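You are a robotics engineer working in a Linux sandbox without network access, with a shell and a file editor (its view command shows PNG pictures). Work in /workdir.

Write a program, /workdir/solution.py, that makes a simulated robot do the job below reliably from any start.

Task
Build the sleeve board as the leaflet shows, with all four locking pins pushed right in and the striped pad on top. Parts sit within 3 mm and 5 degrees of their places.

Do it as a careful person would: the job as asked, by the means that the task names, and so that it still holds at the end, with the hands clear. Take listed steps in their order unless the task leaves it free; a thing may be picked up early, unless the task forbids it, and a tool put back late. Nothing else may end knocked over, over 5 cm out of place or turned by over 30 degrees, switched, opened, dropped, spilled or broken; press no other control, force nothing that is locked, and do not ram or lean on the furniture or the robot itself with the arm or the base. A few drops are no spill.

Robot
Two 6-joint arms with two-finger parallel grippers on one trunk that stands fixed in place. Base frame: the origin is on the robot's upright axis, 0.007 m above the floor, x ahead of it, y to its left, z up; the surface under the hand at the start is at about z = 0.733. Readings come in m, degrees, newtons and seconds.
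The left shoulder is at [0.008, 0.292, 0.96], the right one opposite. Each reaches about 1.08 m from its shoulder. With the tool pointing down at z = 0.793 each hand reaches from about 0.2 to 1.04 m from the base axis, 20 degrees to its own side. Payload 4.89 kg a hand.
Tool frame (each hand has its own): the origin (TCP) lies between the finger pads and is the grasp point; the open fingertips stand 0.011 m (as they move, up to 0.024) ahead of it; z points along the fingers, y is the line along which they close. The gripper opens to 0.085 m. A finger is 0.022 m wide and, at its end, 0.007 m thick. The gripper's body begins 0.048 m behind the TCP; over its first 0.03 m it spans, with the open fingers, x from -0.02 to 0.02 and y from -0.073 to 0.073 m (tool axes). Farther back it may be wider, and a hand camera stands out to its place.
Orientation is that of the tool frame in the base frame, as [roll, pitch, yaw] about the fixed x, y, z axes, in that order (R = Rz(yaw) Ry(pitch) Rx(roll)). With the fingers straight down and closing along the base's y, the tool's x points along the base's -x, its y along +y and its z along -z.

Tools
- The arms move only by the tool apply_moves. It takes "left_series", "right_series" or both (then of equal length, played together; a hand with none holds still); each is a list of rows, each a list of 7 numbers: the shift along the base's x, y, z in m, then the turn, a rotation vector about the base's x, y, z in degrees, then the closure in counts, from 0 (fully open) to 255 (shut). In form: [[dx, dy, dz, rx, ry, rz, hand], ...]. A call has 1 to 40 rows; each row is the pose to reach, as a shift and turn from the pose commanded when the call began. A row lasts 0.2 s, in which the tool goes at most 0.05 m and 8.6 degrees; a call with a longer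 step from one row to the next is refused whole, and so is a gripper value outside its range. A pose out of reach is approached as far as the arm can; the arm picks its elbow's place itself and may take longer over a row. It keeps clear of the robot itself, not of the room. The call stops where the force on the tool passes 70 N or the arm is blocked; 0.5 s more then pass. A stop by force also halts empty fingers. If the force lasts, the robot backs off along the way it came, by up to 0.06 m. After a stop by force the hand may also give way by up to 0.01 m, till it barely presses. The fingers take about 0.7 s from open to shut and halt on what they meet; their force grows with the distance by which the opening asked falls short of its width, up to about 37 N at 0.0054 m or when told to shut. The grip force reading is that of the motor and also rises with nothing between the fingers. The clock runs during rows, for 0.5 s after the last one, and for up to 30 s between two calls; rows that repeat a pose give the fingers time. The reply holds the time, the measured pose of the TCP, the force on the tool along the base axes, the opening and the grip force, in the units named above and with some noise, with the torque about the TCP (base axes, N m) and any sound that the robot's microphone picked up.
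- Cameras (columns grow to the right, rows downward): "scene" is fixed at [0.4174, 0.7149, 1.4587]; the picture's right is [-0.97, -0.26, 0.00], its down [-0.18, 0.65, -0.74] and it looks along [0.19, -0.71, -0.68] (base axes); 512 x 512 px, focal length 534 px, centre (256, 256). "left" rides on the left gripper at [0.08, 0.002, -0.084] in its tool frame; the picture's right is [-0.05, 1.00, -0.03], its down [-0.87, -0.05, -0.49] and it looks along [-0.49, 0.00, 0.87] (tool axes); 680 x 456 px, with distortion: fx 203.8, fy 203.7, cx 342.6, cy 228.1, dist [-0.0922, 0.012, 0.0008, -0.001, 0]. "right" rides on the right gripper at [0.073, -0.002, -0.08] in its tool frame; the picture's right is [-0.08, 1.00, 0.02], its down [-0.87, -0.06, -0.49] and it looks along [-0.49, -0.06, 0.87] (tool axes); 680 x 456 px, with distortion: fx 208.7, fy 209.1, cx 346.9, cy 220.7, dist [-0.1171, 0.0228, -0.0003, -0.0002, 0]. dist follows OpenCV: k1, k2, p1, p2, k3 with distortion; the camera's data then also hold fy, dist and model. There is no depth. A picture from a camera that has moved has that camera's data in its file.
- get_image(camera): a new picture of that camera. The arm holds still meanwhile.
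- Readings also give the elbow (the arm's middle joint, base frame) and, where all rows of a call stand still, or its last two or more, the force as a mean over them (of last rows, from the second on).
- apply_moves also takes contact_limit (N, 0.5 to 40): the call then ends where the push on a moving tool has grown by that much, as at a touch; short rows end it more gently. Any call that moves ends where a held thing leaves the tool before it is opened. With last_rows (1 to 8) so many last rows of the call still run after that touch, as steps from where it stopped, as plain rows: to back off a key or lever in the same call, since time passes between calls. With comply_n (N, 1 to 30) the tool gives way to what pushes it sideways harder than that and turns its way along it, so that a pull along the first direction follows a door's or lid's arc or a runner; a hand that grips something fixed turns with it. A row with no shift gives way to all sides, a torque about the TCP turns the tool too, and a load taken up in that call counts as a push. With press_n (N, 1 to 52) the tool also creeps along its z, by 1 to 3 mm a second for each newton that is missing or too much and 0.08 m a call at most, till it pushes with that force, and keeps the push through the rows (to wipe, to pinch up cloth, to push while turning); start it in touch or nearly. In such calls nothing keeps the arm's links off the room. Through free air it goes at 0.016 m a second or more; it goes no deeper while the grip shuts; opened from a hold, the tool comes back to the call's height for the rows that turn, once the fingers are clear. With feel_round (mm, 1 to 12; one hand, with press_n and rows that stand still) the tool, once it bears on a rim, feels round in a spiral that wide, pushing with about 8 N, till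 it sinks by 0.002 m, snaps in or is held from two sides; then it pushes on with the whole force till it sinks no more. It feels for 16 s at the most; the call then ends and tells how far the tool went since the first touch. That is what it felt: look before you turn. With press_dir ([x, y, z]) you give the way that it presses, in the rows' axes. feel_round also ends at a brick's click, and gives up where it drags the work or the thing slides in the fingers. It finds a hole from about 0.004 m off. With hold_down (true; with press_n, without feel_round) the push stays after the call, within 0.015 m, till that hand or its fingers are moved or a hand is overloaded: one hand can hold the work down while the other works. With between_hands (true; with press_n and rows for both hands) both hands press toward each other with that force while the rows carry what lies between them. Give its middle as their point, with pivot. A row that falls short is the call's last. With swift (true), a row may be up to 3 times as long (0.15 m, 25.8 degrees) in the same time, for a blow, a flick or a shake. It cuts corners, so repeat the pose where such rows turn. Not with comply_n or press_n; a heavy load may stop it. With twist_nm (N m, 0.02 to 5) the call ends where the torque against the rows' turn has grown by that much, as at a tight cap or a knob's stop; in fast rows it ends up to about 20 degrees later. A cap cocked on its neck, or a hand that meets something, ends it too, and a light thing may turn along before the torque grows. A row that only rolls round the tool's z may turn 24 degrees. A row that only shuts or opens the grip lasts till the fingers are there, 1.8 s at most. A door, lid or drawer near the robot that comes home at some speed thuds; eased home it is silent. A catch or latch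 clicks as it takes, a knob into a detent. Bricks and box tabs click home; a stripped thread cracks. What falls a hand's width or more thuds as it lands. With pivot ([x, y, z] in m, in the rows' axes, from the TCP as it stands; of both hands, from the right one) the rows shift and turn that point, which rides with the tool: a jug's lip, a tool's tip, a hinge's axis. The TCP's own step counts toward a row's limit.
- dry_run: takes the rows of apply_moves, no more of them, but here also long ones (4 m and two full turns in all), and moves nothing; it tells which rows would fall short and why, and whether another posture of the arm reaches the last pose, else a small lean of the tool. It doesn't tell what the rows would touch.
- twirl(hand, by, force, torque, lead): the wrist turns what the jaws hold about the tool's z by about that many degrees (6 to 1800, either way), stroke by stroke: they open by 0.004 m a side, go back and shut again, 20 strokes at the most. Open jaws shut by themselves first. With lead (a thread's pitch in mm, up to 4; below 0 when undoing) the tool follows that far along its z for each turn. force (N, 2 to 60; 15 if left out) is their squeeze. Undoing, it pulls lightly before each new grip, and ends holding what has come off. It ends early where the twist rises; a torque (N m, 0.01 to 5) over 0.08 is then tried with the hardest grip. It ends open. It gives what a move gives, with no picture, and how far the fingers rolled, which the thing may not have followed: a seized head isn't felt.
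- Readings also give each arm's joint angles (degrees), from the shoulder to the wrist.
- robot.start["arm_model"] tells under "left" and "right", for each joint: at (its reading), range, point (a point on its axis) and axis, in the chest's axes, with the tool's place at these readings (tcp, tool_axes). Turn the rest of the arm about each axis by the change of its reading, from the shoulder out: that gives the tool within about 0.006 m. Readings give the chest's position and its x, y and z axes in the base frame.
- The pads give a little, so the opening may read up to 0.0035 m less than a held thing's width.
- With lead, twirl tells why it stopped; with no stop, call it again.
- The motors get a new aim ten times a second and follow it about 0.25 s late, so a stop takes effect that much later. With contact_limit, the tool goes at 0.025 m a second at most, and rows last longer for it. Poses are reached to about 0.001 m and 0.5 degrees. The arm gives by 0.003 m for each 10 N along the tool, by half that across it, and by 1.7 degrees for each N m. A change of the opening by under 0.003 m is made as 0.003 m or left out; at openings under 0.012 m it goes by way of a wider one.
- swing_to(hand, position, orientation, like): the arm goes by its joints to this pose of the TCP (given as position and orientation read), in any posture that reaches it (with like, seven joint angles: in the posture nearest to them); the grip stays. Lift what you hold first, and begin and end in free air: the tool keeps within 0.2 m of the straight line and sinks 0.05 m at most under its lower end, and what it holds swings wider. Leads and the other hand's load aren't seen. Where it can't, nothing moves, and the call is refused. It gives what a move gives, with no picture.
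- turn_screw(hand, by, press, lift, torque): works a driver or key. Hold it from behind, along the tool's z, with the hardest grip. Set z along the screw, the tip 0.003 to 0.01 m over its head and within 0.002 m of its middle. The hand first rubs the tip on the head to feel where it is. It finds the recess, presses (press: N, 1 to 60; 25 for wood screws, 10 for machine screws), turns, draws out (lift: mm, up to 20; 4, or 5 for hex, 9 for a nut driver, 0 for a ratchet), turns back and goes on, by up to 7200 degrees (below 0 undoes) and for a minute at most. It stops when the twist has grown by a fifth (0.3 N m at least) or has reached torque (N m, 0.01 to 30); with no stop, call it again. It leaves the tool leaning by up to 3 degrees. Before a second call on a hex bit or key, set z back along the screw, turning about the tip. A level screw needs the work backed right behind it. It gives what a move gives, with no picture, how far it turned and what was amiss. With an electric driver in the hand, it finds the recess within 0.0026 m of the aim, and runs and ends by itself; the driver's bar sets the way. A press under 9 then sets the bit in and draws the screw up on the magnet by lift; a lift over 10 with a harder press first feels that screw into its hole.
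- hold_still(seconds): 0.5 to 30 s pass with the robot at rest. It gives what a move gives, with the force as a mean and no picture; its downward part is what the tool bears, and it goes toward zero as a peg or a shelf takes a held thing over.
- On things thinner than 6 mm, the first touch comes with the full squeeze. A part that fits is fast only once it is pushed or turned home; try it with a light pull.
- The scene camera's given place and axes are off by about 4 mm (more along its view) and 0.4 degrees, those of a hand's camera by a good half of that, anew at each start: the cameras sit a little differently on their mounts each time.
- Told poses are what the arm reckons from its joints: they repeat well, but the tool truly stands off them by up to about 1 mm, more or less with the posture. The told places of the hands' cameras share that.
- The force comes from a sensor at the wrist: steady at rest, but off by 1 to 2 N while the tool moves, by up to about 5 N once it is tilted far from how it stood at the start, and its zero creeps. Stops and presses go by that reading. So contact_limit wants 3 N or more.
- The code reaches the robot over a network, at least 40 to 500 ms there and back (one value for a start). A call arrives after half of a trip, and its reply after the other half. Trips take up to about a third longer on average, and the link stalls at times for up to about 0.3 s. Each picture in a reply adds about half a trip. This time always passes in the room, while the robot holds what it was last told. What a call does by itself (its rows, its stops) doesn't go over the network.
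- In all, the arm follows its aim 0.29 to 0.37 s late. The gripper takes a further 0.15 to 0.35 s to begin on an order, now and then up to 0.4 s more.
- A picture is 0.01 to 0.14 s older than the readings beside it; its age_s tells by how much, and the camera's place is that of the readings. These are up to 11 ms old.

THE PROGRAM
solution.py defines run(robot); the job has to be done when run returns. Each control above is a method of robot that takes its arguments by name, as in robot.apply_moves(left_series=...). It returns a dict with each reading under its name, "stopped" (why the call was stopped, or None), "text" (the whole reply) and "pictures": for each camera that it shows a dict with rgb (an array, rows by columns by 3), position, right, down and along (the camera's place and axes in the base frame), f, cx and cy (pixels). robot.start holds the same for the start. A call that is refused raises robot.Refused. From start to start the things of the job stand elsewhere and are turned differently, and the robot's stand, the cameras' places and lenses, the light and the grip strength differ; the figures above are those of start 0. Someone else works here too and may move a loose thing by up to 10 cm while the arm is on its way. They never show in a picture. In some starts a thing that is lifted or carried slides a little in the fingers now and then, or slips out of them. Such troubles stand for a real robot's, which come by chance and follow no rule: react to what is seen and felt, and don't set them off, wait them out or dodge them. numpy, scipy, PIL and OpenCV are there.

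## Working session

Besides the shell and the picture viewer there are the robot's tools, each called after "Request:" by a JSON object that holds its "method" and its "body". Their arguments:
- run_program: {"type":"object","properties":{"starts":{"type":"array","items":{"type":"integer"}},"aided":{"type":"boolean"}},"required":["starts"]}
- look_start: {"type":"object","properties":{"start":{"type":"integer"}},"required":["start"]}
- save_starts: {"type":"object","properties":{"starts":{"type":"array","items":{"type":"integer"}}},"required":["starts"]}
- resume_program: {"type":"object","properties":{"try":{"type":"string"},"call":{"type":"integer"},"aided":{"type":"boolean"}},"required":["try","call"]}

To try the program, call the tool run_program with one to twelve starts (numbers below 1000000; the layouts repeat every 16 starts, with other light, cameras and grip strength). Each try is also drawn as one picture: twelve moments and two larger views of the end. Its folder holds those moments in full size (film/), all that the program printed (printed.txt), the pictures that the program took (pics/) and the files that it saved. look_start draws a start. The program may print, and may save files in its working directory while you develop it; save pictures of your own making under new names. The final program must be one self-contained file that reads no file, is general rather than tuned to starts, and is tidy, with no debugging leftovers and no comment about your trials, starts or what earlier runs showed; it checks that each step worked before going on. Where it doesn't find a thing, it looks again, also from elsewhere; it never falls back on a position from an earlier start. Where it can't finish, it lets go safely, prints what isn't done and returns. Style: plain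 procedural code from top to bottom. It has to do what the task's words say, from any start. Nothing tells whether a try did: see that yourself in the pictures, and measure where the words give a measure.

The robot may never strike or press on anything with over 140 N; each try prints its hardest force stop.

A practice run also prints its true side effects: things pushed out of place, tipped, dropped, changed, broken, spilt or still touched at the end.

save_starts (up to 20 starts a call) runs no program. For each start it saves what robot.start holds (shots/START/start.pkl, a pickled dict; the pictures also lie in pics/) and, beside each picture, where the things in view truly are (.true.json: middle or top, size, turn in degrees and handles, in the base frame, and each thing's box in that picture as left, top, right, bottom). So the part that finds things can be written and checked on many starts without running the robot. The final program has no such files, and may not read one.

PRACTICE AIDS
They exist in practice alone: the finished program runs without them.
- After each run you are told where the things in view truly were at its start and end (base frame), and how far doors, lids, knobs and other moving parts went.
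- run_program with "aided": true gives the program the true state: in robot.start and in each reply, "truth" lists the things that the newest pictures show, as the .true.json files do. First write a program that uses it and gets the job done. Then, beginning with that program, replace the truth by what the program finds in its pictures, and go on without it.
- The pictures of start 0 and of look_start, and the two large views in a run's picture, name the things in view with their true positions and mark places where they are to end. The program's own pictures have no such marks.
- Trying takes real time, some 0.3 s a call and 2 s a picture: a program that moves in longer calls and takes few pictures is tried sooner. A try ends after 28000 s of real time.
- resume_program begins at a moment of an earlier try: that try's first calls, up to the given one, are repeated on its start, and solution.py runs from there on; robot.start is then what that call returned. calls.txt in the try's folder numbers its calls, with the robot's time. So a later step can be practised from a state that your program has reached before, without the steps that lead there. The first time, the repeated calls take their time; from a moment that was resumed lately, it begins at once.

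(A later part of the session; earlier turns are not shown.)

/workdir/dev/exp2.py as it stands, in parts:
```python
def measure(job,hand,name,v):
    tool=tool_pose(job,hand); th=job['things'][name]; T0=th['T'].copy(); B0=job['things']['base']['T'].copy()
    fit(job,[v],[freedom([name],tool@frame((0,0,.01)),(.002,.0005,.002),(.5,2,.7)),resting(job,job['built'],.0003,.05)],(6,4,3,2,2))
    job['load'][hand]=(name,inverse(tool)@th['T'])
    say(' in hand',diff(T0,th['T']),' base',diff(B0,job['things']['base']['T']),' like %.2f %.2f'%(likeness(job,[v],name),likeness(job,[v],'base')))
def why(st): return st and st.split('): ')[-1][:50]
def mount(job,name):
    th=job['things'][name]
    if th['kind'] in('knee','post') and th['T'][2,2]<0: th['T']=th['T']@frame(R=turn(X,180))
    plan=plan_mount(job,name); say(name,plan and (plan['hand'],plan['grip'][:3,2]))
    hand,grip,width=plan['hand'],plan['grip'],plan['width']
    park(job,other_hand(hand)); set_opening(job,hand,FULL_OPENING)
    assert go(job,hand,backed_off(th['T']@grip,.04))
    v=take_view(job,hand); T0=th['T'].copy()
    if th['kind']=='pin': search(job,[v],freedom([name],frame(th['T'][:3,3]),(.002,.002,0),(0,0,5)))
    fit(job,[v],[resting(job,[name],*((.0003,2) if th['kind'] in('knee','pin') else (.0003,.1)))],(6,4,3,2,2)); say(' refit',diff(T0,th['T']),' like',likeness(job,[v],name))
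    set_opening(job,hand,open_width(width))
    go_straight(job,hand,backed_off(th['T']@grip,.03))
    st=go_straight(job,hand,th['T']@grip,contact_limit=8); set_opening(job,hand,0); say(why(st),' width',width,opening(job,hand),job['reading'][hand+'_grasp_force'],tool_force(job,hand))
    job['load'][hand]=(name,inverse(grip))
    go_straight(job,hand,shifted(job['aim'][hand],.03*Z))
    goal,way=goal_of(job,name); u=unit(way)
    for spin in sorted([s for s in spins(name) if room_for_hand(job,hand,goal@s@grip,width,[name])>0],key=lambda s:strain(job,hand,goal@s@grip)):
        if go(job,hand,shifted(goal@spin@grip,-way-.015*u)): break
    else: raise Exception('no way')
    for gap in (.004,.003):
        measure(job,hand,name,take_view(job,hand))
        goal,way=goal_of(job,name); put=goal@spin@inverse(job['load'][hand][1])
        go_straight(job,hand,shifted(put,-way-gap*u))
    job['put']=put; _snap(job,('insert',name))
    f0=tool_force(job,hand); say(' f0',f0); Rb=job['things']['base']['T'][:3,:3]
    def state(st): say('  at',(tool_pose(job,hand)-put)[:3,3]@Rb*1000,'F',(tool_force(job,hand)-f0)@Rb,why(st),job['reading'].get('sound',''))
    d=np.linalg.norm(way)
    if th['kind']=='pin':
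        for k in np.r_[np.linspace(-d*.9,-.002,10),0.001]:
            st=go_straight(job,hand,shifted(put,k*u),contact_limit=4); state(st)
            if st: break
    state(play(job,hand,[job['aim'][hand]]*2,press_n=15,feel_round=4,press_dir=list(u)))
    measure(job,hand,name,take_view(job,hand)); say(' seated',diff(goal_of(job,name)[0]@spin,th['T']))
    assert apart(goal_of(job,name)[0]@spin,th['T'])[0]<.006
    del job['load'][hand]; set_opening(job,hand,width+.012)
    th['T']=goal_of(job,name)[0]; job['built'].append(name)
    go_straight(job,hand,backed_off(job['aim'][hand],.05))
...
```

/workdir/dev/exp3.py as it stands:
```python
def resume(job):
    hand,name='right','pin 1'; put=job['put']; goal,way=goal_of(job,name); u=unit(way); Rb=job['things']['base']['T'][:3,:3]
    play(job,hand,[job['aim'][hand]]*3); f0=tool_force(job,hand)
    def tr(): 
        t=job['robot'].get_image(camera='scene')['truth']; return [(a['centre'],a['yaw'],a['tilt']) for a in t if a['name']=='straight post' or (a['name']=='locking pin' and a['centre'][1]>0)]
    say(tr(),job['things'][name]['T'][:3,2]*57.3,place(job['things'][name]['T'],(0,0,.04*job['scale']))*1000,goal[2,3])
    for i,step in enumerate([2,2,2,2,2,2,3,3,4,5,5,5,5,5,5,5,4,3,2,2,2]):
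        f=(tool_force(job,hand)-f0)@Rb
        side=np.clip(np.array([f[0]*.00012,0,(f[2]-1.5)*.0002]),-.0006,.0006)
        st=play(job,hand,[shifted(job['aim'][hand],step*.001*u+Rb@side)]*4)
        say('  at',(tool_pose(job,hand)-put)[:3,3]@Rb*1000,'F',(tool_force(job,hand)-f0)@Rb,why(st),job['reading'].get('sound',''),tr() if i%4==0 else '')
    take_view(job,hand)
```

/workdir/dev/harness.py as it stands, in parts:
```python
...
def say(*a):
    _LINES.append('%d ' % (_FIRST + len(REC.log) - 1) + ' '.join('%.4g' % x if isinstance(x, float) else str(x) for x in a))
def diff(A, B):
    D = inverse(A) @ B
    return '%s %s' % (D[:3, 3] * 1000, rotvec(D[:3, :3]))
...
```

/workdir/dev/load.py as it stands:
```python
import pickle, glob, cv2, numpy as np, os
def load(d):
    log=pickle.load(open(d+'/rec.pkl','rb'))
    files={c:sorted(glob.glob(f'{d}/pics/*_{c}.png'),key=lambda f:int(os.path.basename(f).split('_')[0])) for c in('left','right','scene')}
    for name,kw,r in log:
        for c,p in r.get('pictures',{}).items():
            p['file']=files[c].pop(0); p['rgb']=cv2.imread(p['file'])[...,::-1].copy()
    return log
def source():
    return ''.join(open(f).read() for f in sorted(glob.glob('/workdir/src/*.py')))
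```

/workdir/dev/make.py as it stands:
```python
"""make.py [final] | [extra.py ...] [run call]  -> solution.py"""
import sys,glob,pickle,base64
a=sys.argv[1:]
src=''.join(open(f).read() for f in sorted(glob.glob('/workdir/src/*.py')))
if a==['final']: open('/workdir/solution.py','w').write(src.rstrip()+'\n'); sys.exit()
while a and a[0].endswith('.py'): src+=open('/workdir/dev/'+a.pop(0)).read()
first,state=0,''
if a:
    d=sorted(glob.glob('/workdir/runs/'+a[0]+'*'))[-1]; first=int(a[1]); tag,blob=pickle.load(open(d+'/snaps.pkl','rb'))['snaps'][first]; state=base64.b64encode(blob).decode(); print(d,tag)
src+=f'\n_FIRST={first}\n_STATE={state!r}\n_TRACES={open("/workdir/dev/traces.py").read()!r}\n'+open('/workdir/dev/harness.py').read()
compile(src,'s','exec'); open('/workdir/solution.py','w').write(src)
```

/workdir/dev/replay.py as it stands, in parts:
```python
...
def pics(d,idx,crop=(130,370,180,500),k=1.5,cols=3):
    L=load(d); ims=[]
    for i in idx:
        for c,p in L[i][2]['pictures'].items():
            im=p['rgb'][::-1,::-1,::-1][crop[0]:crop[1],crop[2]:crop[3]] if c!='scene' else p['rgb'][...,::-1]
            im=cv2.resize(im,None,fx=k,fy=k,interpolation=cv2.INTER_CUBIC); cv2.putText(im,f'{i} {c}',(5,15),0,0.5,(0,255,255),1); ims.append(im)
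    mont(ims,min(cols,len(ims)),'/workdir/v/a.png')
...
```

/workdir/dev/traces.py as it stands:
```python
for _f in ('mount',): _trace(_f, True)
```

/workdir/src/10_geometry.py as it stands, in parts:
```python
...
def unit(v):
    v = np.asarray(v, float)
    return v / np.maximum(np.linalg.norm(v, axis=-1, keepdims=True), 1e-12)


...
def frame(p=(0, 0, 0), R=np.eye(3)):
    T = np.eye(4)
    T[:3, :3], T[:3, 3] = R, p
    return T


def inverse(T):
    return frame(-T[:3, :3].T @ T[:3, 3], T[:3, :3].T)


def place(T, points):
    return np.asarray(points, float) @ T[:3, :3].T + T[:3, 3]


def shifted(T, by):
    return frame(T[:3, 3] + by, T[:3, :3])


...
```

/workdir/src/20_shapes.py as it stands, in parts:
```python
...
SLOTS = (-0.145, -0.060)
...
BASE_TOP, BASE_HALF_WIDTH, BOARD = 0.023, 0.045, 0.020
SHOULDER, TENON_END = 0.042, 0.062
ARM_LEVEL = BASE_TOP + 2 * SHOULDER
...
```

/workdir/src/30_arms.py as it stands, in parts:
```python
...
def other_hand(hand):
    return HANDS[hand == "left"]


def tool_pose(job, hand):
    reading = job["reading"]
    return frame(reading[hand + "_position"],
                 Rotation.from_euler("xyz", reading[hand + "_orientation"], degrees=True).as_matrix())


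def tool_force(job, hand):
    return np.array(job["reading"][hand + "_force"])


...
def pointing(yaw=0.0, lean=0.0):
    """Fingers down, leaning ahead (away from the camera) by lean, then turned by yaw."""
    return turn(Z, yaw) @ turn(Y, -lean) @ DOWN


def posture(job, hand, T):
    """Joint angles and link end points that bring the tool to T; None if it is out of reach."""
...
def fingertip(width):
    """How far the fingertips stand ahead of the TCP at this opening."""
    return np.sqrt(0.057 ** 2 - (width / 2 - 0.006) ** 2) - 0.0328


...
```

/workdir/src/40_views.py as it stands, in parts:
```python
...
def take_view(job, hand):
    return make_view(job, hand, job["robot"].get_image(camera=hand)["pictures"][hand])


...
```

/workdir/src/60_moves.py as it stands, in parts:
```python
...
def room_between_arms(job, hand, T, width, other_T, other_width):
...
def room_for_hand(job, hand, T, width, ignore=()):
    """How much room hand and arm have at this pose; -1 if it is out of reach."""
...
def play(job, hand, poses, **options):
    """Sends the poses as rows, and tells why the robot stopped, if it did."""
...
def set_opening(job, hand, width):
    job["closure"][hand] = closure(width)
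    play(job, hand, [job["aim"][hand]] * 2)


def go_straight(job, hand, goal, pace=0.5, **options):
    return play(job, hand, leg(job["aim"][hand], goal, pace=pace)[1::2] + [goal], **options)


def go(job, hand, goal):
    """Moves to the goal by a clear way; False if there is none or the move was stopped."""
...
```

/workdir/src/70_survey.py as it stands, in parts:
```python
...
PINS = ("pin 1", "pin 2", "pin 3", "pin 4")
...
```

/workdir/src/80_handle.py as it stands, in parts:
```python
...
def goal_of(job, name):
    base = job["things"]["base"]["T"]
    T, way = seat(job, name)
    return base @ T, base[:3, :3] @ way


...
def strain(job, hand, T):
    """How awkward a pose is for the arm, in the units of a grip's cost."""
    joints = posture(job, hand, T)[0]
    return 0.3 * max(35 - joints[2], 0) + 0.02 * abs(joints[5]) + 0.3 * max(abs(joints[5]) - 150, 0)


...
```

Request:
{"method": "resume_program", "body": {"try": "009_start0", "call": 84, "aided": true}}

```text
start 0: the program ran to its end; ended at 281 s after 30 calls; force stops 0; side effects: sb pin2 is still touched; picture: runs/010_start0/film.png
truly, at the start (base frame, m): base board middle [0.633, -0.068, 0.745], turned -87.0 degrees; straight post middle [0.519, 0.053, 0.799], turned 129.0 degrees; knee post middle [0.563, 0.299, 0.793], turned -90.0 degrees; arm board middle [0.751, -0.066, 0.743], turned -93.0 degrees; locking pin middle [0.745, -0.351, 0.751], turned -99.0 degrees; locking pin middle [0.736, -0.403, 0.751], turned -99.0 degrees; locking pin middle [0.728, -0.456, 0.751], turned -99.0 degrees; locking pin middle [0.72, -0.509, 0.751], turned -99.0 degrees; dowel middle [0.54, -0.095, 0.747], turned 176.0 degrees; dowel middle [0.497, -0.272, 0.747], turned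 139.0 degrees; striped pad middle [0.863, -0.101, 0.743], turned -87.0 degrees; pin rest middle [0.733, -0.43, 0.743], turned -99.0 degrees; post holder middle [0.764, 0.281, 0.746], turned -97.0 degrees
truly, at the end (base frame, m): base board middle [0.658, -0.067, 0.745], turned -96.0 degrees; straight post middle [0.673, 0.087, 0.803], turned 84.0 degrees; knee post middle [0.66, -0.042, 0.803], turned -96.0 degrees; arm board middle [0.751, -0.066, 0.743], turned -93.0 degrees; locking pin middle [0.745, -0.351, 0.751], turned -98.0 degrees; locking pin middle [0.737, -0.403, 0.751], turned -99.0 degrees; locking pin middle [0.598, 0.09, 0.746], turned -88.0 degrees; locking pin middle [0.721, -0.508, 0.751], turned -99.0 degrees; dowel middle [0.54, -0.095, 0.747], turned 176.0 degrees; dowel middle [0.497, -0.272, 0.747], turned 139.0 degrees; striped pad middle [0.863, -0.101, 0.743], turned -87.0 degrees; post holder middle [0.764, 0.281, 0.746], turned -97.0 degrees
real 52 s, cpu 0 s
```

```bash
cd /workdir && cat runs/010_start0/trace.txt
```

```text
86 [([0.625, 0.091, 0.803], 92.0, 0), ([0.529, 0.086, 0.75], -88.0, 90)] [57.3  2.3 -0.1] [533.8  87.  745.5] 0.7456
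88   at [  0.3 -64.7   0. ] F [ 0.5  0.2 -0.2] None  [([0.625, 0.091, 0.803], 92.0, 0), ([0.531, 0.086, 0.75], -88.0, 90)]
89   at [ -0.2 -63.1  -1.1] F [0.7 0.4 0. ] None  
90   at [  0.2 -60.9  -1.1] F [ 0.4  0.1 -0.4] None  
91   at [ -0.3 -58.9  -1.2] F [-0.1  0.3 -0.6] None  
93   at [  0.4 -56.9  -2.1] F [ 0.2  0.5 -0.2] None  [([0.625, 0.091, 0.803], 92.0, 0), ([0.539, 0.086, 0.748], -88.0, 90)]
94   at [ -0.3 -55.5  -2.6] F [-0.9 -2.4 -0.8] None  
95   at [ -0.5 -52.3  -2.5] F [-1.2 -3.  -0.3] None  
96   at [ -0.6 -50.   -2.6] F [-1.  -3.6 -0.2] None  
98   at [ -0.7 -45.8  -3.3] F [-2.3 -3.6  0.5] None  [([0.632, 0.09, 0.803], 91.0, 0), ([0.55, 0.087, 0.747], -88.0, 90)]
99   at [ -0.9 -40.6  -3.4] F [-1.1 -4.1  2.2] None  
100   at [ -1.2 -35.9  -3.3] F [-1.7 -3.4  0.9] None  
101   at [ -1.  -30.5  -3.3] F [-1.6 -3.   0.5] None  
103   at [ -1.3 -25.7  -3.5] F [-1.1 -4.4  1.4] None  [([0.65, 0.089, 0.803], 88.0, 0), ([0.57, 0.089, 0.746], -88.0, 90)]
104   at [ -1.5 -20.7  -3.6] F [ 0.  -4.   1.9] None  
105   at [ -1.5 -15.7  -3.2] F [-0.5 -3.8  0.9] None  
106   at [ -1.5 -10.1  -3.4] F [-0.5 -3.9  1. ] None  
108   at [-1.2 -6.9 -3.7] F [-0.8 -4.6  1.5] None  [([0.666, 0.088, 0.803], 85.0, 0), ([0.589, 0.089, 0.746], -88.0, 90)]
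109   at [-1.5 -3.4 -3.4] F [-0.6 -4.   1.1] None  
110   at [-1.4 -1.1 -3.4] F [ 0.  -2.6  0.5] None  
111   at [-1.6  0.6 -3.7] F [ 0.9 -3.2  0.7] None  
113   at [-1.3  2.6 -3.5] F [-0.5 -3.8  1.5] None  [([0.673, 0.087, 0.803], 84.0, 0), ([0.598, 0.09, 0.746], -88.0, 90)]
```

```bash
cd /workdir && python3 - <<'E'
p='/workdir/dev/exp3.py'; s=open(p).read()
s=s.replace("play(job,hand,[job['aim'][hand]]*3)","play(job,hand,[shifted(job['aim'][hand],Rb@(-.001,0,-.0038))]*3); take_view(job,hand)")
s=s.replace("    take_view(job,hand)\n","").replace("if i%4==0 else '')","if i%3==0 else '')")
open(p,'w').write(s)
E
python3 dev/make.py exp2.py exp3.py 009 84; python3 - <<'E'
import sys; sys.path.insert(0,'/workdir/dev')
from replay import *
pics('/workdir/runs/009_start0',[74,81,83],crop=(125,260,275,355),k=6)
E
```

```text
/workdir/runs/009_start0 ('insert', 'pin 1')
```

Request:
{"method": "resume_program", "body": {"try": "009_start0", "call": 84, "aided": true}}

```text
start 0: the program ran to its end; ended at 282 s after 31 calls; force stops 0; side effects: sb pin2 is still touched; picture: runs/011_start0/film.png
truly, at the start (base frame, m): base board middle [0.633, -0.068, 0.745], turned -87.0 degrees; straight post middle [0.519, 0.053, 0.799], turned 129.0 degrees; knee post middle [0.563, 0.299, 0.793], turned -90.0 degrees; arm board middle [0.751, -0.066, 0.743], turned -93.0 degrees; locking pin middle [0.745, -0.351, 0.751], turned -99.0 degrees; locking pin middle [0.736, -0.403, 0.751], turned -99.0 degrees; locking pin middle [0.728, -0.456, 0.751], turned -99.0 degrees; locking pin middle [0.72, -0.509, 0.751], turned -99.0 degrees; dowel middle [0.54, -0.095, 0.747], turned 176.0 degrees; dowel middle [0.497, -0.272, 0.747], turned 139.0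 degrees; striped pad middle [0.863, -0.101, 0.743], turned -87.0 degrees; pin rest middle [0.733, -0.43, 0.743], turned -99.0 degrees; post holder middle [0.764, 0.281, 0.746], turned -97.0 degrees
truly, at the end (base frame, m): base board middle [0.658, -0.066, 0.745], turned -96.0 degrees; straight post middle [0.673, 0.088, 0.803], turned 84.0 degrees; knee post middle [0.66, -0.041, 0.803], turned -96.0 degrees; arm board middle [0.751, -0.066, 0.743], turned -93.0 degrees; locking pin middle [0.745, -0.351, 0.751], turned -98.0 degrees; locking pin middle [0.737, -0.403, 0.751], turned -99.0 degrees; locking pin middle [0.598, 0.091, 0.745], turned -89.0 degrees; locking pin middle [0.721, -0.508, 0.751], turned -99.0 degrees; dowel middle [0.54, -0.095, 0.747], turned 176.0 degrees; dowel middle [0.497, -0.272, 0.747], turned 139.0 degrees; striped pad middle [0.863, -0.101, 0.743], turned -87.0 degrees; post holder middle [0.764, 0.281, 0.746], turned -97.0 degrees
real 45 s, cpu 0 s
```

```bash
cd /workdir && cat runs/011_start0/trace.txt
```

```text
87 [([0.625, 0.091, 0.803], 92.0, 0), ([0.529, 0.087, 0.746], -88.0, 90)] [57.3  2.3 -0.1] [533.4  88.1 741.3] 0.7456
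89   at [ -0.6 -64.7  -4.5] F [ 0.1 -0.6 -0.2] None  [([0.625, 0.091, 0.803], 92.0, 0), ([0.531, 0.087, 0.745], -88.0, 90)]
90   at [ -1.1 -62.9  -4.5] F [-0.9 -0.5 -0.4] None  
91   at [ -0.8 -60.7  -5.8] F [-1.  -0.2 -0.5] None  
93   at [ -1.4 -58.7  -5.4] F [-0.5 -0.1 -0.2] None  [([0.625, 0.091, 0.803], 92.0, 0), ([0.537, 0.087, 0.744], -88.0, 90)]
94   at [ -2.  -57.   -4.9] F [-0.7 -1.1  0.5] None  
95   at [ -1.5 -56.2  -4.8] F [-0.6 -5.   2.5] None  
97   at [ -1.4 -52.8  -5.2] F [-0.1 -4.3  1.8] None  [([0.627, 0.091, 0.803], 92.0, 0), ([0.543, 0.088, 0.745], -88.0, 89)]
98   at [ -1.7 -49.7  -5.7] F [-0.2 -3.3  0.9] None  
99   at [ -1.2 -46.1  -5.5] F [-2.  -4.   0.8] None  
101   at [ -1.9 -40.5  -5.2] F [-2.3 -4.   0.5] None  [([0.637, 0.09, 0.803], 90.0, 0), ([0.555, 0.088, 0.745], -88.0, 89)]
102   at [ -2.1 -35.9  -5.6] F [-1.1 -4.4  1.8] None  
103   at [ -2.3 -30.5  -5.2] F [-0.7 -4.3  1.2] None  
105   at [ -2.7 -25.9  -5.5] F [-0.7 -4.9  1.5] None  [([0.65, 0.09, 0.803], 88.0, 0), ([0.57, 0.09, 0.745], -89.0, 89)]
106   at [ -2.8 -20.7  -6. ] F [-0.1 -5.   1.9] None  
107   at [ -2.7 -15.3  -5.5] F [-0.7 -4.3  0.8] None  
109   at [ -2.5 -10.5  -5.8] F [-1.4 -4.2  1.1] None  [([0.663, 0.089, 0.803], 86.0, 0), ([0.585, 0.09, 0.745], -89.0, 88)]
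110   at [-2.5 -6.2 -5.7] F [-0.9 -4.   2.1] None  
111   at [-2.6 -3.3 -5.6] F [-1.1 -4.5  1.5] None  
113   at [-2.8 -1.6 -5.8] F [-0.2 -3.8  1.4] None  [([0.67, 0.088, 0.803], 85.0, 0), ([0.594, 0.091, 0.745], -89.0, 88)]
114   at [-2.9  0.6 -5.5] F [-0.4 -3.4  0. ] None  
115   at [-3.2  2.5 -5.8] F [ 0.1 -4.8  1.9] None  
```

View /workdir/v/a.png

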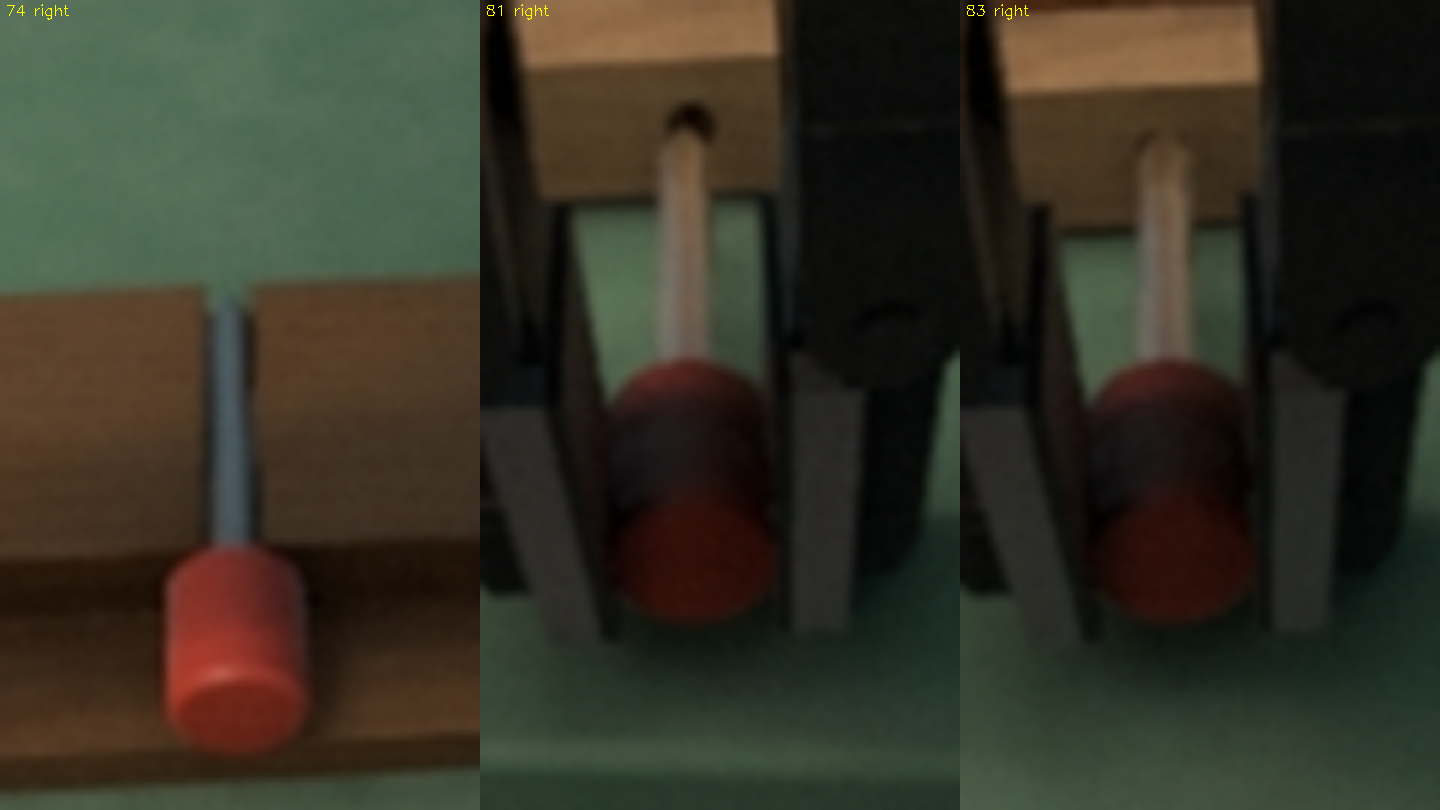

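```bash
cd /workdir
cat > dev/exp3.py <<'E'
def plan_hold(job,hand,point,others,width):
    best=[]
    for yaw,lean in itertools.product(range(0,360,30),range(-45,46,15)):
        R=pointing(yaw,lean); T=frame(point-R@(0.011*np.sign(lean),0,fingertip(0)),R)
        up=shifted(T,.02*Z)
        if room_for_hand(job,hand,up,0)>.012 and posture(job,hand,T):
            room=min(room_between_arms(job,hand,T,0,o,width) for o in others)
            best.append((abs(lean)*.3+strain(job,hand,T)-1000*min(room,.05),room,yaw,lean,T))
    best.sort(key=lambda b:b[0]); say([b[1:4] for b in best[:4]])
    return [b[-1] for b in best]
def resume(job):
    hand,name='right','pin 1'; put=job['put']; goal,way=goal_of(job,name); u=unit(way); Rb=job['things']['base']['T'][:3,:3]
    set_opening(job,'left',0)
    for T in plan_hold(job,'left',place(job['things']['post']['T'],(0,0,TENON_END*job['scale'])),[put,job['aim'][hand]],.017):
        if go(job,'left',shifted(T,.02*Z)): break
    say(why(go_straight(job,'left',shifted(T,.002*Z))),diff(T,tool_pose(job,'left')))
    say(why(play(job,'left',[job['aim']['left']]*5,press_n=45,press_dir=[0,0,-1],hold_down=True)),tool_force(job,'left'),diff(T,tool_pose(job,'left')))
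    play(job,hand,[shifted(job['aim'][hand],Rb@(-.001,0,-.0038))]*3); take_view(job,'left'); f0=tool_force(job,hand)
    def tr(): 
        t=job['robot'].get_image(camera='scene')['truth']; return [(a['centre'],a['yaw'],a['tilt']) for a in t if a['name']=='straight post' or (a['name']=='locking pin' and a['centre'][1]>0)]
    for i,step in enumerate([8,3,3,3,3,4,5,5,5,5,5,5,5,4,3,2,2,2,2,2,2]):
        f=(tool_force(job,hand)-f0)@Rb
        side=np.clip(np.array([f[0]*.00012,0,(f[2])*.0002]),-.0006,.0006)
        st=play(job,hand,[shifted(job['aim'][hand],step*.001*u+Rb@side)]*3)
        say('  at',(tool_pose(job,hand)-put)[:3,3]@Rb*1000,'F',(tool_force(job,hand)-f0)@Rb,tool_force(job,'left')@Rb,why(st),job['reading'].get('sound',''),tr() if i%5==0 else '')
    take_view(job,hand)
E
python3 dev/make.py exp2.py exp3.py 009 84
```

```text
/workdir/runs/009_start0 ('insert', 'pin 1')
```

Request:
{"method": "resume_program", "body": {"try": "009_start0", "call": 84, "aided": true}}

```text
start 0: the program ran to its end; ended at 288 s after 33 calls; force stops 0; side effects: sb post is still touched; sb pin2 is still touched; picture: runs/012_start0/film.png
truly, at the start (base frame, m): base board middle [0.633, -0.068, 0.745], turned -87.0 degrees; straight post middle [0.519, 0.053, 0.799], turned 129.0 degrees; knee post middle [0.563, 0.299, 0.793], turned -90.0 degrees; arm board middle [0.751, -0.066, 0.743], turned -93.0 degrees; locking pin middle [0.745, -0.351, 0.751], turned -99.0 degrees; locking pin middle [0.736, -0.403, 0.751], turned -99.0 degrees; locking pin middle [0.728, -0.456, 0.751], turned -99.0 degrees; locking pin middle [0.72, -0.509, 0.751], turned -99.0 degrees; dowel middle [0.54, -0.095, 0.747], turned 176.0 degrees; dowel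 middle [0.497, -0.272, 0.747], turned 139.0 degrees; striped pad middle [0.863, -0.101, 0.743], turned -87.0 degrees; pin rest middle [0.733, -0.43, 0.743], turned -99.0 degrees; post holder middle [0.764, 0.281, 0.746], turned -97.0 degrees
truly, at the end (base frame, m): base board middle [0.632, -0.065, 0.745], turned -88.0 degrees; straight post middle [0.627, 0.09, 0.802], turned 92.0 degrees; knee post middle [0.631, -0.039, 0.803], turned -88.0 degrees; arm board middle [0.751, -0.066, 0.743], turned -93.0 degrees; locking pin middle [0.745, -0.351, 0.751], turned -98.0 degrees; locking pin middle [0.737, -0.403, 0.751], turned -99.0 degrees; locking pin middle [0.6, 0.089, 0.746], turned -88.0 degrees; dowel middle [0.54, -0.095, 0.747], turned 176.0 degrees; striped pad middle [0.863, -0.101, 0.743], turned -87.0 degrees; post holder middle [0.764, 0.281, 0.746], turned -97.0 degrees; sleeve board leaflet middle [1.029, -0.055, 0.866], turned -92.0 degrees
real 78 s, cpu 1 s
```

```bash
cd /workdir && cat runs/012_start0/trace.txt
```

```text
85 [(np.float64(0.014360695905539263), 90, 0), (np.float64(0.010706844359548363), 300, 0), (np.float64(0.009928075551533638), 270, 0), (np.float64(0.013636078819746461), 300, -15)]
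87 None [ 0.7  0.4 -1.4] [ 0.1 -0.  -0.1]
88 None [-7.9  5.1 44.6] [ 0.7 -0.1 -1.4] [ 0.5 -0.  -0.1]
92   at [ -1.  -59.1  -4.2] F [-0.1  0.2 -0.3] [-5.3 -7.7 44.6] None  [([0.626, 0.091, 0.803], 92.0, 0), ([0.537, 0.087, 0.745], -88.0, 90)]
93   at [ -1.  -55.9  -3.6] F [ 0.4 -2.6  0.4] [-5.4 -7.6 44.6] None  
94   at [ -0.9 -53.7  -3.2] F [ 0.4 -4.4  1.5] [-5.1 -7.7 44.5] None  
95   at [ -0.9 -51.3  -3.2] F [-0.1 -4.6  1.2] [-5.  -7.7 44.5] None  
96   at [ -0.9 -48.   -3.6] F [-0.3 -3.8  1.3] [-4.9 -7.8 44.2] None  
98   at [ -1.  -43.9  -3. ] F [ 0.  -4.5  0.9] [-5.2 -7.7 44.4] None  [([0.626, 0.091, 0.802], 92.0, 0), ([0.552, 0.087, 0.747], -88.0, 90)]
99   at [ -1.1 -39.1  -3.3] F [-1.2 -4.7  0.5] [-5.  -7.8 44.4] None  
100   at [ -0.9 -33.8  -3.1] F [ 0.  -4.8  0.9] [-4.9 -7.5 44.5] None  
101   at [ -0.9 -28.7  -2.9] F [ 0.1 -4.4 -0.4] [-4.7 -7.8 44.1] None  
102   at [ -0.9 -24.6  -3.3] F [ 0.8 -4.5  0.4] [-4.8 -7.8 44. ] None  
104   at [ -0.7 -19.4  -2.8] F [-1.  -4.5  0.1] [-4.7 -7.6 44.3] None  [([0.626, 0.09, 0.802], 92.0, 0), ([0.576, 0.088, 0.747], -88.0, 90)]
105   at [ -0.8 -14.4  -3.1] F [ 0.2 -4.9 -0.4] [-5.  -7.7 44.1] None  
106   at [-0.6 -9.1 -3.2] F [-0.1 -4.6  0.3] [-4.6 -7.5 44.1] None  
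107   at [-0.6 -4.8 -3.2] F [-0.6 -4.4  0. ] [-4.6 -7.6 44.4] None  
108   at [-0.9 -1.4 -3. ] F [ 0.6 -3.6 -0.6] [-4.9 -7.3 44. ] None  
110   at [-0.7  0.4 -3. ] F [ 1.  -4.5 -1.1] [-4.7 -7.4 44.3] None  [([0.626, 0.09, 0.802], 92.0, 0), ([0.596, 0.089, 0.747], -88.0, 90)]
111   at [-1.1  2.4 -3.2] F [ 1.1 -4.5 -0.7] [-4.8 -6.6 44.1] None  
112   at [-0.3  3.7 -3.3] F [-1.  -4.4  1. ] [-4.3 -6.7 44. ] None  
113   at [-0.4  3.8 -3.2] F [ 1.4 -9.9  1. ] [-3.8 -5.7 43.8] None  
114   at [-0.4  3.9 -3.2] F [  1.1 -15.6   2.1] [-2.8 -5.4 43.6] None  
116   at [-0.4  4.2 -3.1] F [ -0.  -20.9   3. ] [-2.8 -4.6 42.8] None  [([0.627, 0.09, 0.802], 92.0, 0), ([0.6, 0.089, 0.746], -88.0, 91)]
```

```bash
cd /workdir
python3 - <<'E'
p='/workdir/dev/exp2.py'; s=open(p).read()
e=open('/workdir/dev/exp3.py').read()
s=e[:e.index('def resume')]+s
s=s.replace("    job['load'][hand]=(name,inverse(tool)@th['T'])\n","")
s=s.replace("def why(st)","    if th['kind'] in('pin','dowel'): th['T']=T0\n    job['load'][hand]=(name,inverse(tool)@th['T'])\ndef why(st)")
a=s.index("    if th['kind']=='pin':\n        for k"); b=s.index("    measure(job,hand,name,take_view(job,hand)); say(' seated'")
s=s[:a]+'''    if th['kind']=='pin':
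        o=other_hand(hand); set_opening(job,o,0); x=SLOTS[1-PINS.index(name)%2]
        for T in plan_hold(job,o,place(job['things']['base']['T'],np.array((x,0,ARM_LEVEL+BOARD))*job['scale']),[put,job['aim'][hand]],.017):
            if go(job,o,shifted(T,.02*Z)): break
        go_straight(job,o,shifted(T,.002*Z)); play(job,o,[job['aim'][o]]*5,press_n=35,press_dir=[0,0,-1],hold_down=True)
        st=go_straight(job,hand,shifted(put,.006*u),contact_limit=10); state(st)
        if (tool_pose(job,hand)-put)[:3,3]@u<-.004: state(play(job,hand,[job['aim'][hand]]*2,press_n=12,feel_round=4,press_dir=list(u)))
        go_straight(job,o,shifted(T,.03*Z))
    else:
        state(play(job,hand,[job['aim'][hand]]*2,press_n=15,feel_round=4,press_dir=list(u))); say([v for k,v in job['reading'].items() if 'since' in k])
        state(play(job,hand,[job['aim'][hand]]*8,press_n=25,press_dir=list(u)))
'''+s[b:]
s=s.replace("<.006","<.009")
open(p,'w').write(s)
E
python3 dev/make.py exp2.py 009 71
```

```text
/workdir/runs/009_start0 ('mount', 'pin 1')
```

Request:
{"method": "resume_program", "body": {"try": "009_start0", "call": 71, "aided": true}}

```text
start 0: the program crashed; ended at 269 s after 21 calls; force stops 0; side effects: sb pin2 is still touched; picture: runs/013_start0/film.png
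truly, at the start (base frame, m): base board middle [0.633, -0.068, 0.745], turned -87.0 degrees; straight post middle [0.519, 0.053, 0.799], turned 129.0 degrees; knee post middle [0.563, 0.299, 0.793], turned -90.0 degrees; arm board middle [0.751, -0.066, 0.743], turned -93.0 degrees; locking pin middle [0.745, -0.351, 0.751], turned -99.0 degrees; locking pin middle [0.736, -0.403, 0.751], turned -99.0 degrees; locking pin middle [0.728, -0.456, 0.751], turned -99.0 degrees; locking pin middle [0.72, -0.509, 0.751], turned -99.0 degrees; dowel middle [0.54, -0.095, 0.747], turned 176.0 degrees; dowel middle [0.497, -0.272, 0.747], turned 139.0 degrees; striped pad middle [0.863, -0.101, 0.743], turned -87.0 degrees; pin rest middle [0.733, -0.43, 0.743], turned -99.0 degrees; post holder middle [0.764, 0.281, 0.746], turned -97.0 degrees
truly, at the end (base frame, m): base board middle [0.634, -0.064, 0.745], turned -88.0 degrees; straight post middle [0.631, 0.091, 0.803], turned 92.0 degrees; knee post middle [0.634, -0.039, 0.803], turned -89.0 degrees; arm board middle [0.751, -0.066, 0.743], turned -93.0 degrees; locking pin middle [0.745, -0.35, 0.751], turned -99.0 degrees; locking pin middle [0.737, -0.403, 0.751], turned -98.0 degrees; locking pin middle [0.589, 0.089, 0.746], turned -87.0 degrees; locking pin middle [0.721, -0.508, 0.751], turned -99.0 degrees; dowel middle [0.54, -0.095, 0.747], turned 176.0 degrees; dowel middle [0.497, -0.272, 0.747], turned 139.0 degrees; striped pad middle [0.863, -0.101, 0.743], turned -87.0 degrees; post holder middle [0.764, 0.281, 0.746], turned -97.0 degrees; sleeve board leaflet middle [1.029, -0.055, 0.866], turned -92.0 degrees
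real 55 s, cpu 2 s
Traceback (most recent call last):
  File "solution.py", line 1207, in run
    globals().get('resume', build)(job)
    ~~~~~~~~~~~~~~~~~~~~~~~~~~~~~~^^^^^
  File "solution.py", line 1150, in build
    if name not in job['built']: mount(job,name)
                                 ~~~~~^^^^^^^^^^
  File "solution.py", line 1195, in outer
    r = inner(job, *a, **k)
  File "solution.py", line 1144, in mount
    assert apart(goal_of(job,name)[0]@spin,th['T'])[0]<.009
           ^^^^^^^^^^^^^^^^^^^^^^^^^^^^^^^^^^^^^^^^^^^^^^^^
AssertionError
```

```bash
cd /workdir && cat runs/013_start0/trace.txt | sed 's/np.float64//g' | cut -c1-170
```

```text
71 >> mount pin 1
71 pin 1 ('right', array([ 1. , -0. ,  0.3]))
74  refit [-0.1 -0.5  2.5] [0.6 0.3 0.1]  like 0.9524
78 None  width 0.01706 0.0163 36.4 [-0.1  0.1  1.8]
81  in hand [1.4 0.5 3.8] [-0.5 -2.1 -0. ]  base [ 0.2  1.2 -0.1] [ 0.  -0.  -0.2]  like 0.72 0.84
83  in hand [1.8 1.  3.1] [-0.  -3.1  0.1]  base [-0.8 -0.9 -0.1] [ 0.  -0.   0.2]  like 0.73 0.82
84  f0 [-1.1 -0.5 -0.6]
85 [((0.05301099613218807), 210, 15), ((0.05287801562970106), 120, 15), ((0.052288444894954954), 0, -30), ((0.054538451159092886), 300, -30)]
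89   at [  0.2 -63.1  -1.2] F [ 0.2  1.  -0.7] the force on the tool changed by as much as was as 
90   at [ 1.2 -9.6 -1.5] F [-0.2 -3.7  0.1] None 
92  in hand [0.  0.4 2.7] [-0.1 -0.2  0. ]  base [0.8 3.2 0. ] [ 0.1  0.  -0.7]  like 0.88 0.97
92  seated [  1.5  -1.4 -15.4] [-0.7  2.1 -0. ]
```

```bash
cd /workdir && python3 dev/replay.py calls 013_start0 14 21 | cut -c1-220; python3 - <<'E'
import pickle
L=pickle.load(open('/workdir/runs/013_start0/rec.pkl','rb'))
for i in (17,18,19):
    r=L[i][2]; print(i,r['left_force'],r['left_position'],r['right_force'],[l for l in r['text'].split('\n') if not l.startswith(('left_','right_','chest','clock'))])
E
```

```text
14 apply  243.9 l n2 [0.3389, 0.4192, 1.0301] F[-0.6, -0.2, -0.8] w0.0    
15 apply  249.4 l n22 [0.625, -0.0028, 0.912] F[-0.5, 0.1, -0.2] w0.0    
16 apply  250.9 l n3 [0.6249, -0.0015, 0.8945] F[-0.2, 0.0, -0.8] w0.0    
17 apply  252.8 l n5 [0.6251, -0.0016, 0.8943] F[-8.6, 3.6, 36.0] w0.0 {'press_n': 35, 'press_dir': [0, 0, -1], 'hold_down': True}   
18 apply  254.2 r n6 [0.496, 0.0857, 0.7622] F[-0.1, -0.7, -1.3] w0.0163 {'contact_limit': 10} row 2 (right hand): the force on the tool changed by as muc  
19 apply  267.1 r n2 [0.5494, 0.0869, 0.7619] F[-4.8, -0.4, -0.5] w0.0163 {'press_n': 12, 'feel_round': 4, 'press_dir': [np.float64(0.9991349096574287), np.float64(0.041585955082885505), np.float64(0.00020160279229717716
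20 apply  268.8 l n4 [0.6255, -0.002, 0.9071] F[-0.2, 0.4, -1.0] w0.0    
21 get_i right     
17 [-8.6, 3.6, 36.0] [0.6251, -0.0016, 0.8943] [-1.0, -0.3, -0.7] ["left joints allow a turn about the tool's z of: [40.0, -300.0]"]
18 [-0.9, 2.9, 34.6] [0.6284, -0.0016, 0.8942] [-0.1, -0.7, -1.3] ["right joints allow a turn about the tool's z of: [130.0, -210.0]", "stopped in row 2 (right hand): the force on the tool changed by as much as was asked; the commanded pose now lies on the row's line, as far along as the tool got"]
19 [0.0, 2.9, 33.9] [0.6285, -0.0017, 0.8942] [-4.8, -0.4, -0.5] ["right joints allow a turn about the tool's z of: [140.0, -210.0]", 'the right tool went since the first touch: [0.0492, 0.0007, -0.0016]']
```

```bash
cd /workdir && export OPENBLAS_NUM_THREADS=1 && python3 - <<'E'
import pickle,sys
sys.path.insert(0,'dev')
L=pickle.load(open('/workdir/runs/013_start0/rec.pkl','rb'))
for i in (3,10,12,21):
    r=L[i][2]; print(i,L[i-1][2]['right_position'],L[i-1][2]['right_orientation'],[(a['centre'],a['yaw'],a['tilt'],a['foot_top_z']) for a in r['truth'] if a['name']=='base board' or a['name']=='locking pin' and (i==3 or a['centre'][1]>0)])
print(L[13][2]['right_position'],L[6][2]['right_position'],L[7][2]['right_position'])
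from replay import *
pics('/workdir/runs/013_start0',[10,12,21],crop=(125,260,275,355),k=5)
E
```

```text
3 [0.6804, -0.4495, 0.8036] [179.7, 9.3, 172.0] [([0.631, -0.064, 0.745], -88.0, 0, [0.733, 0.757]), ([0.745, -0.351, 0.751], -99.0, 90, [0.742, 0.759]), ([0.736, -0.403, 0.751], -99.0, 90, [0.742, 0.759]), ([0.728, -0.456, 0.751], -99.0, 90, [0.742, 0.759]), ([0.72, -0.509, 0.751], -99.0, 90, [0.742, 0.759])]
10 [0.4797, 0.0847, 0.7626] [179.9, 14.7, -177.3] [([0.631, -0.064, 0.745], -88.0, 0, [0.733, 0.757]), ([0.519, 0.087, 0.748], -87.0, 88, [0.736, 0.76])]
12 [0.4925, 0.0853, 0.7628] [179.8, 15.2, -177.9] [([0.631, -0.064, 0.745], -88.0, 0, [0.733, 0.757]), ([0.532, 0.087, 0.749], -87.0, 88, [0.736, 0.761])]
21 [0.5502, 0.087, 0.7617] [179.9, 13.0, -177.6] [([0.634, -0.064, 0.745], -88.0, 0, [0.733, 0.757]), ([0.589, 0.089, 0.746], -87.0, 90, [0.735, 0.757])]
[0.4924, 0.0853, 0.7628] [0.6906, -0.4506, 0.7668] [0.6905, -0.4506, 0.7678]
```

View /workdir/v/a.png

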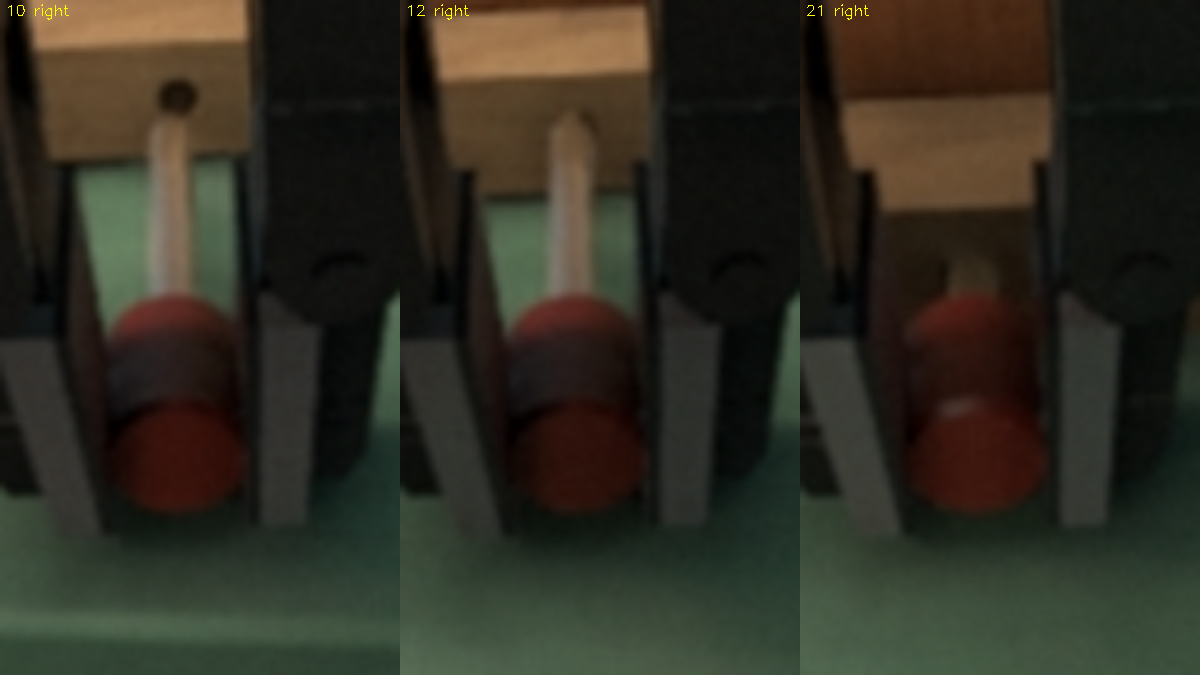

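```bash
cd /workdir
python3 - <<'E'
import json,glob,numpy as np
r=[]
for d in glob.glob('/workdir/shots/*/pics/*scene*.true.json'):
    t=json.load(open(d))['things']; b=[a for a in t if a['name']=='base board']; 
    if not b: continue
    s=b[0]['size'][0]/.38
    zs=[a['foot_top_z'][0] for a in t if a['name'] in('base board','arm board','straight post','striped pad')]+[a['centre'][2]-h*s for a in t for n,h in (('base board',.0115),('arm board',.01),('straight post',.062),('dowel',.013),('post holder',.0125)) if a['name']==n]
    z=np.mean(zs)
    p=[np.mean([a['centre'][2],*a['foot_top_z']]) for a in t if a['name']=='locking pin']; k=[a for a in t if a['name']=='knee post' and 10<a['tilt']<20]
    r.append([(np.mean(p)-z)/s if p else np.nan,(k[0]['centre'][2]-z)/s if k else np.nan,(np.diff(k[0]['foot_top_z'])[0])/s if k else np.nan])
print(np.nanmean(r,0),np.nanstd(r,0),len(r))
for t in (12.6,13,13.4,13.8): print(t,.128*np.sin(np.radians(t))+.124*np.cos(np.radians(t)))
E
```

```text
[0.01693184 0.0561781  0.1507436 ] [0.00017367 0.00023999 0.00036643] 36
12.6 0.14893601337916212
13 0.14961562298938388
13.4 0.15028794054521732
13.8 0.15095293327885323
```

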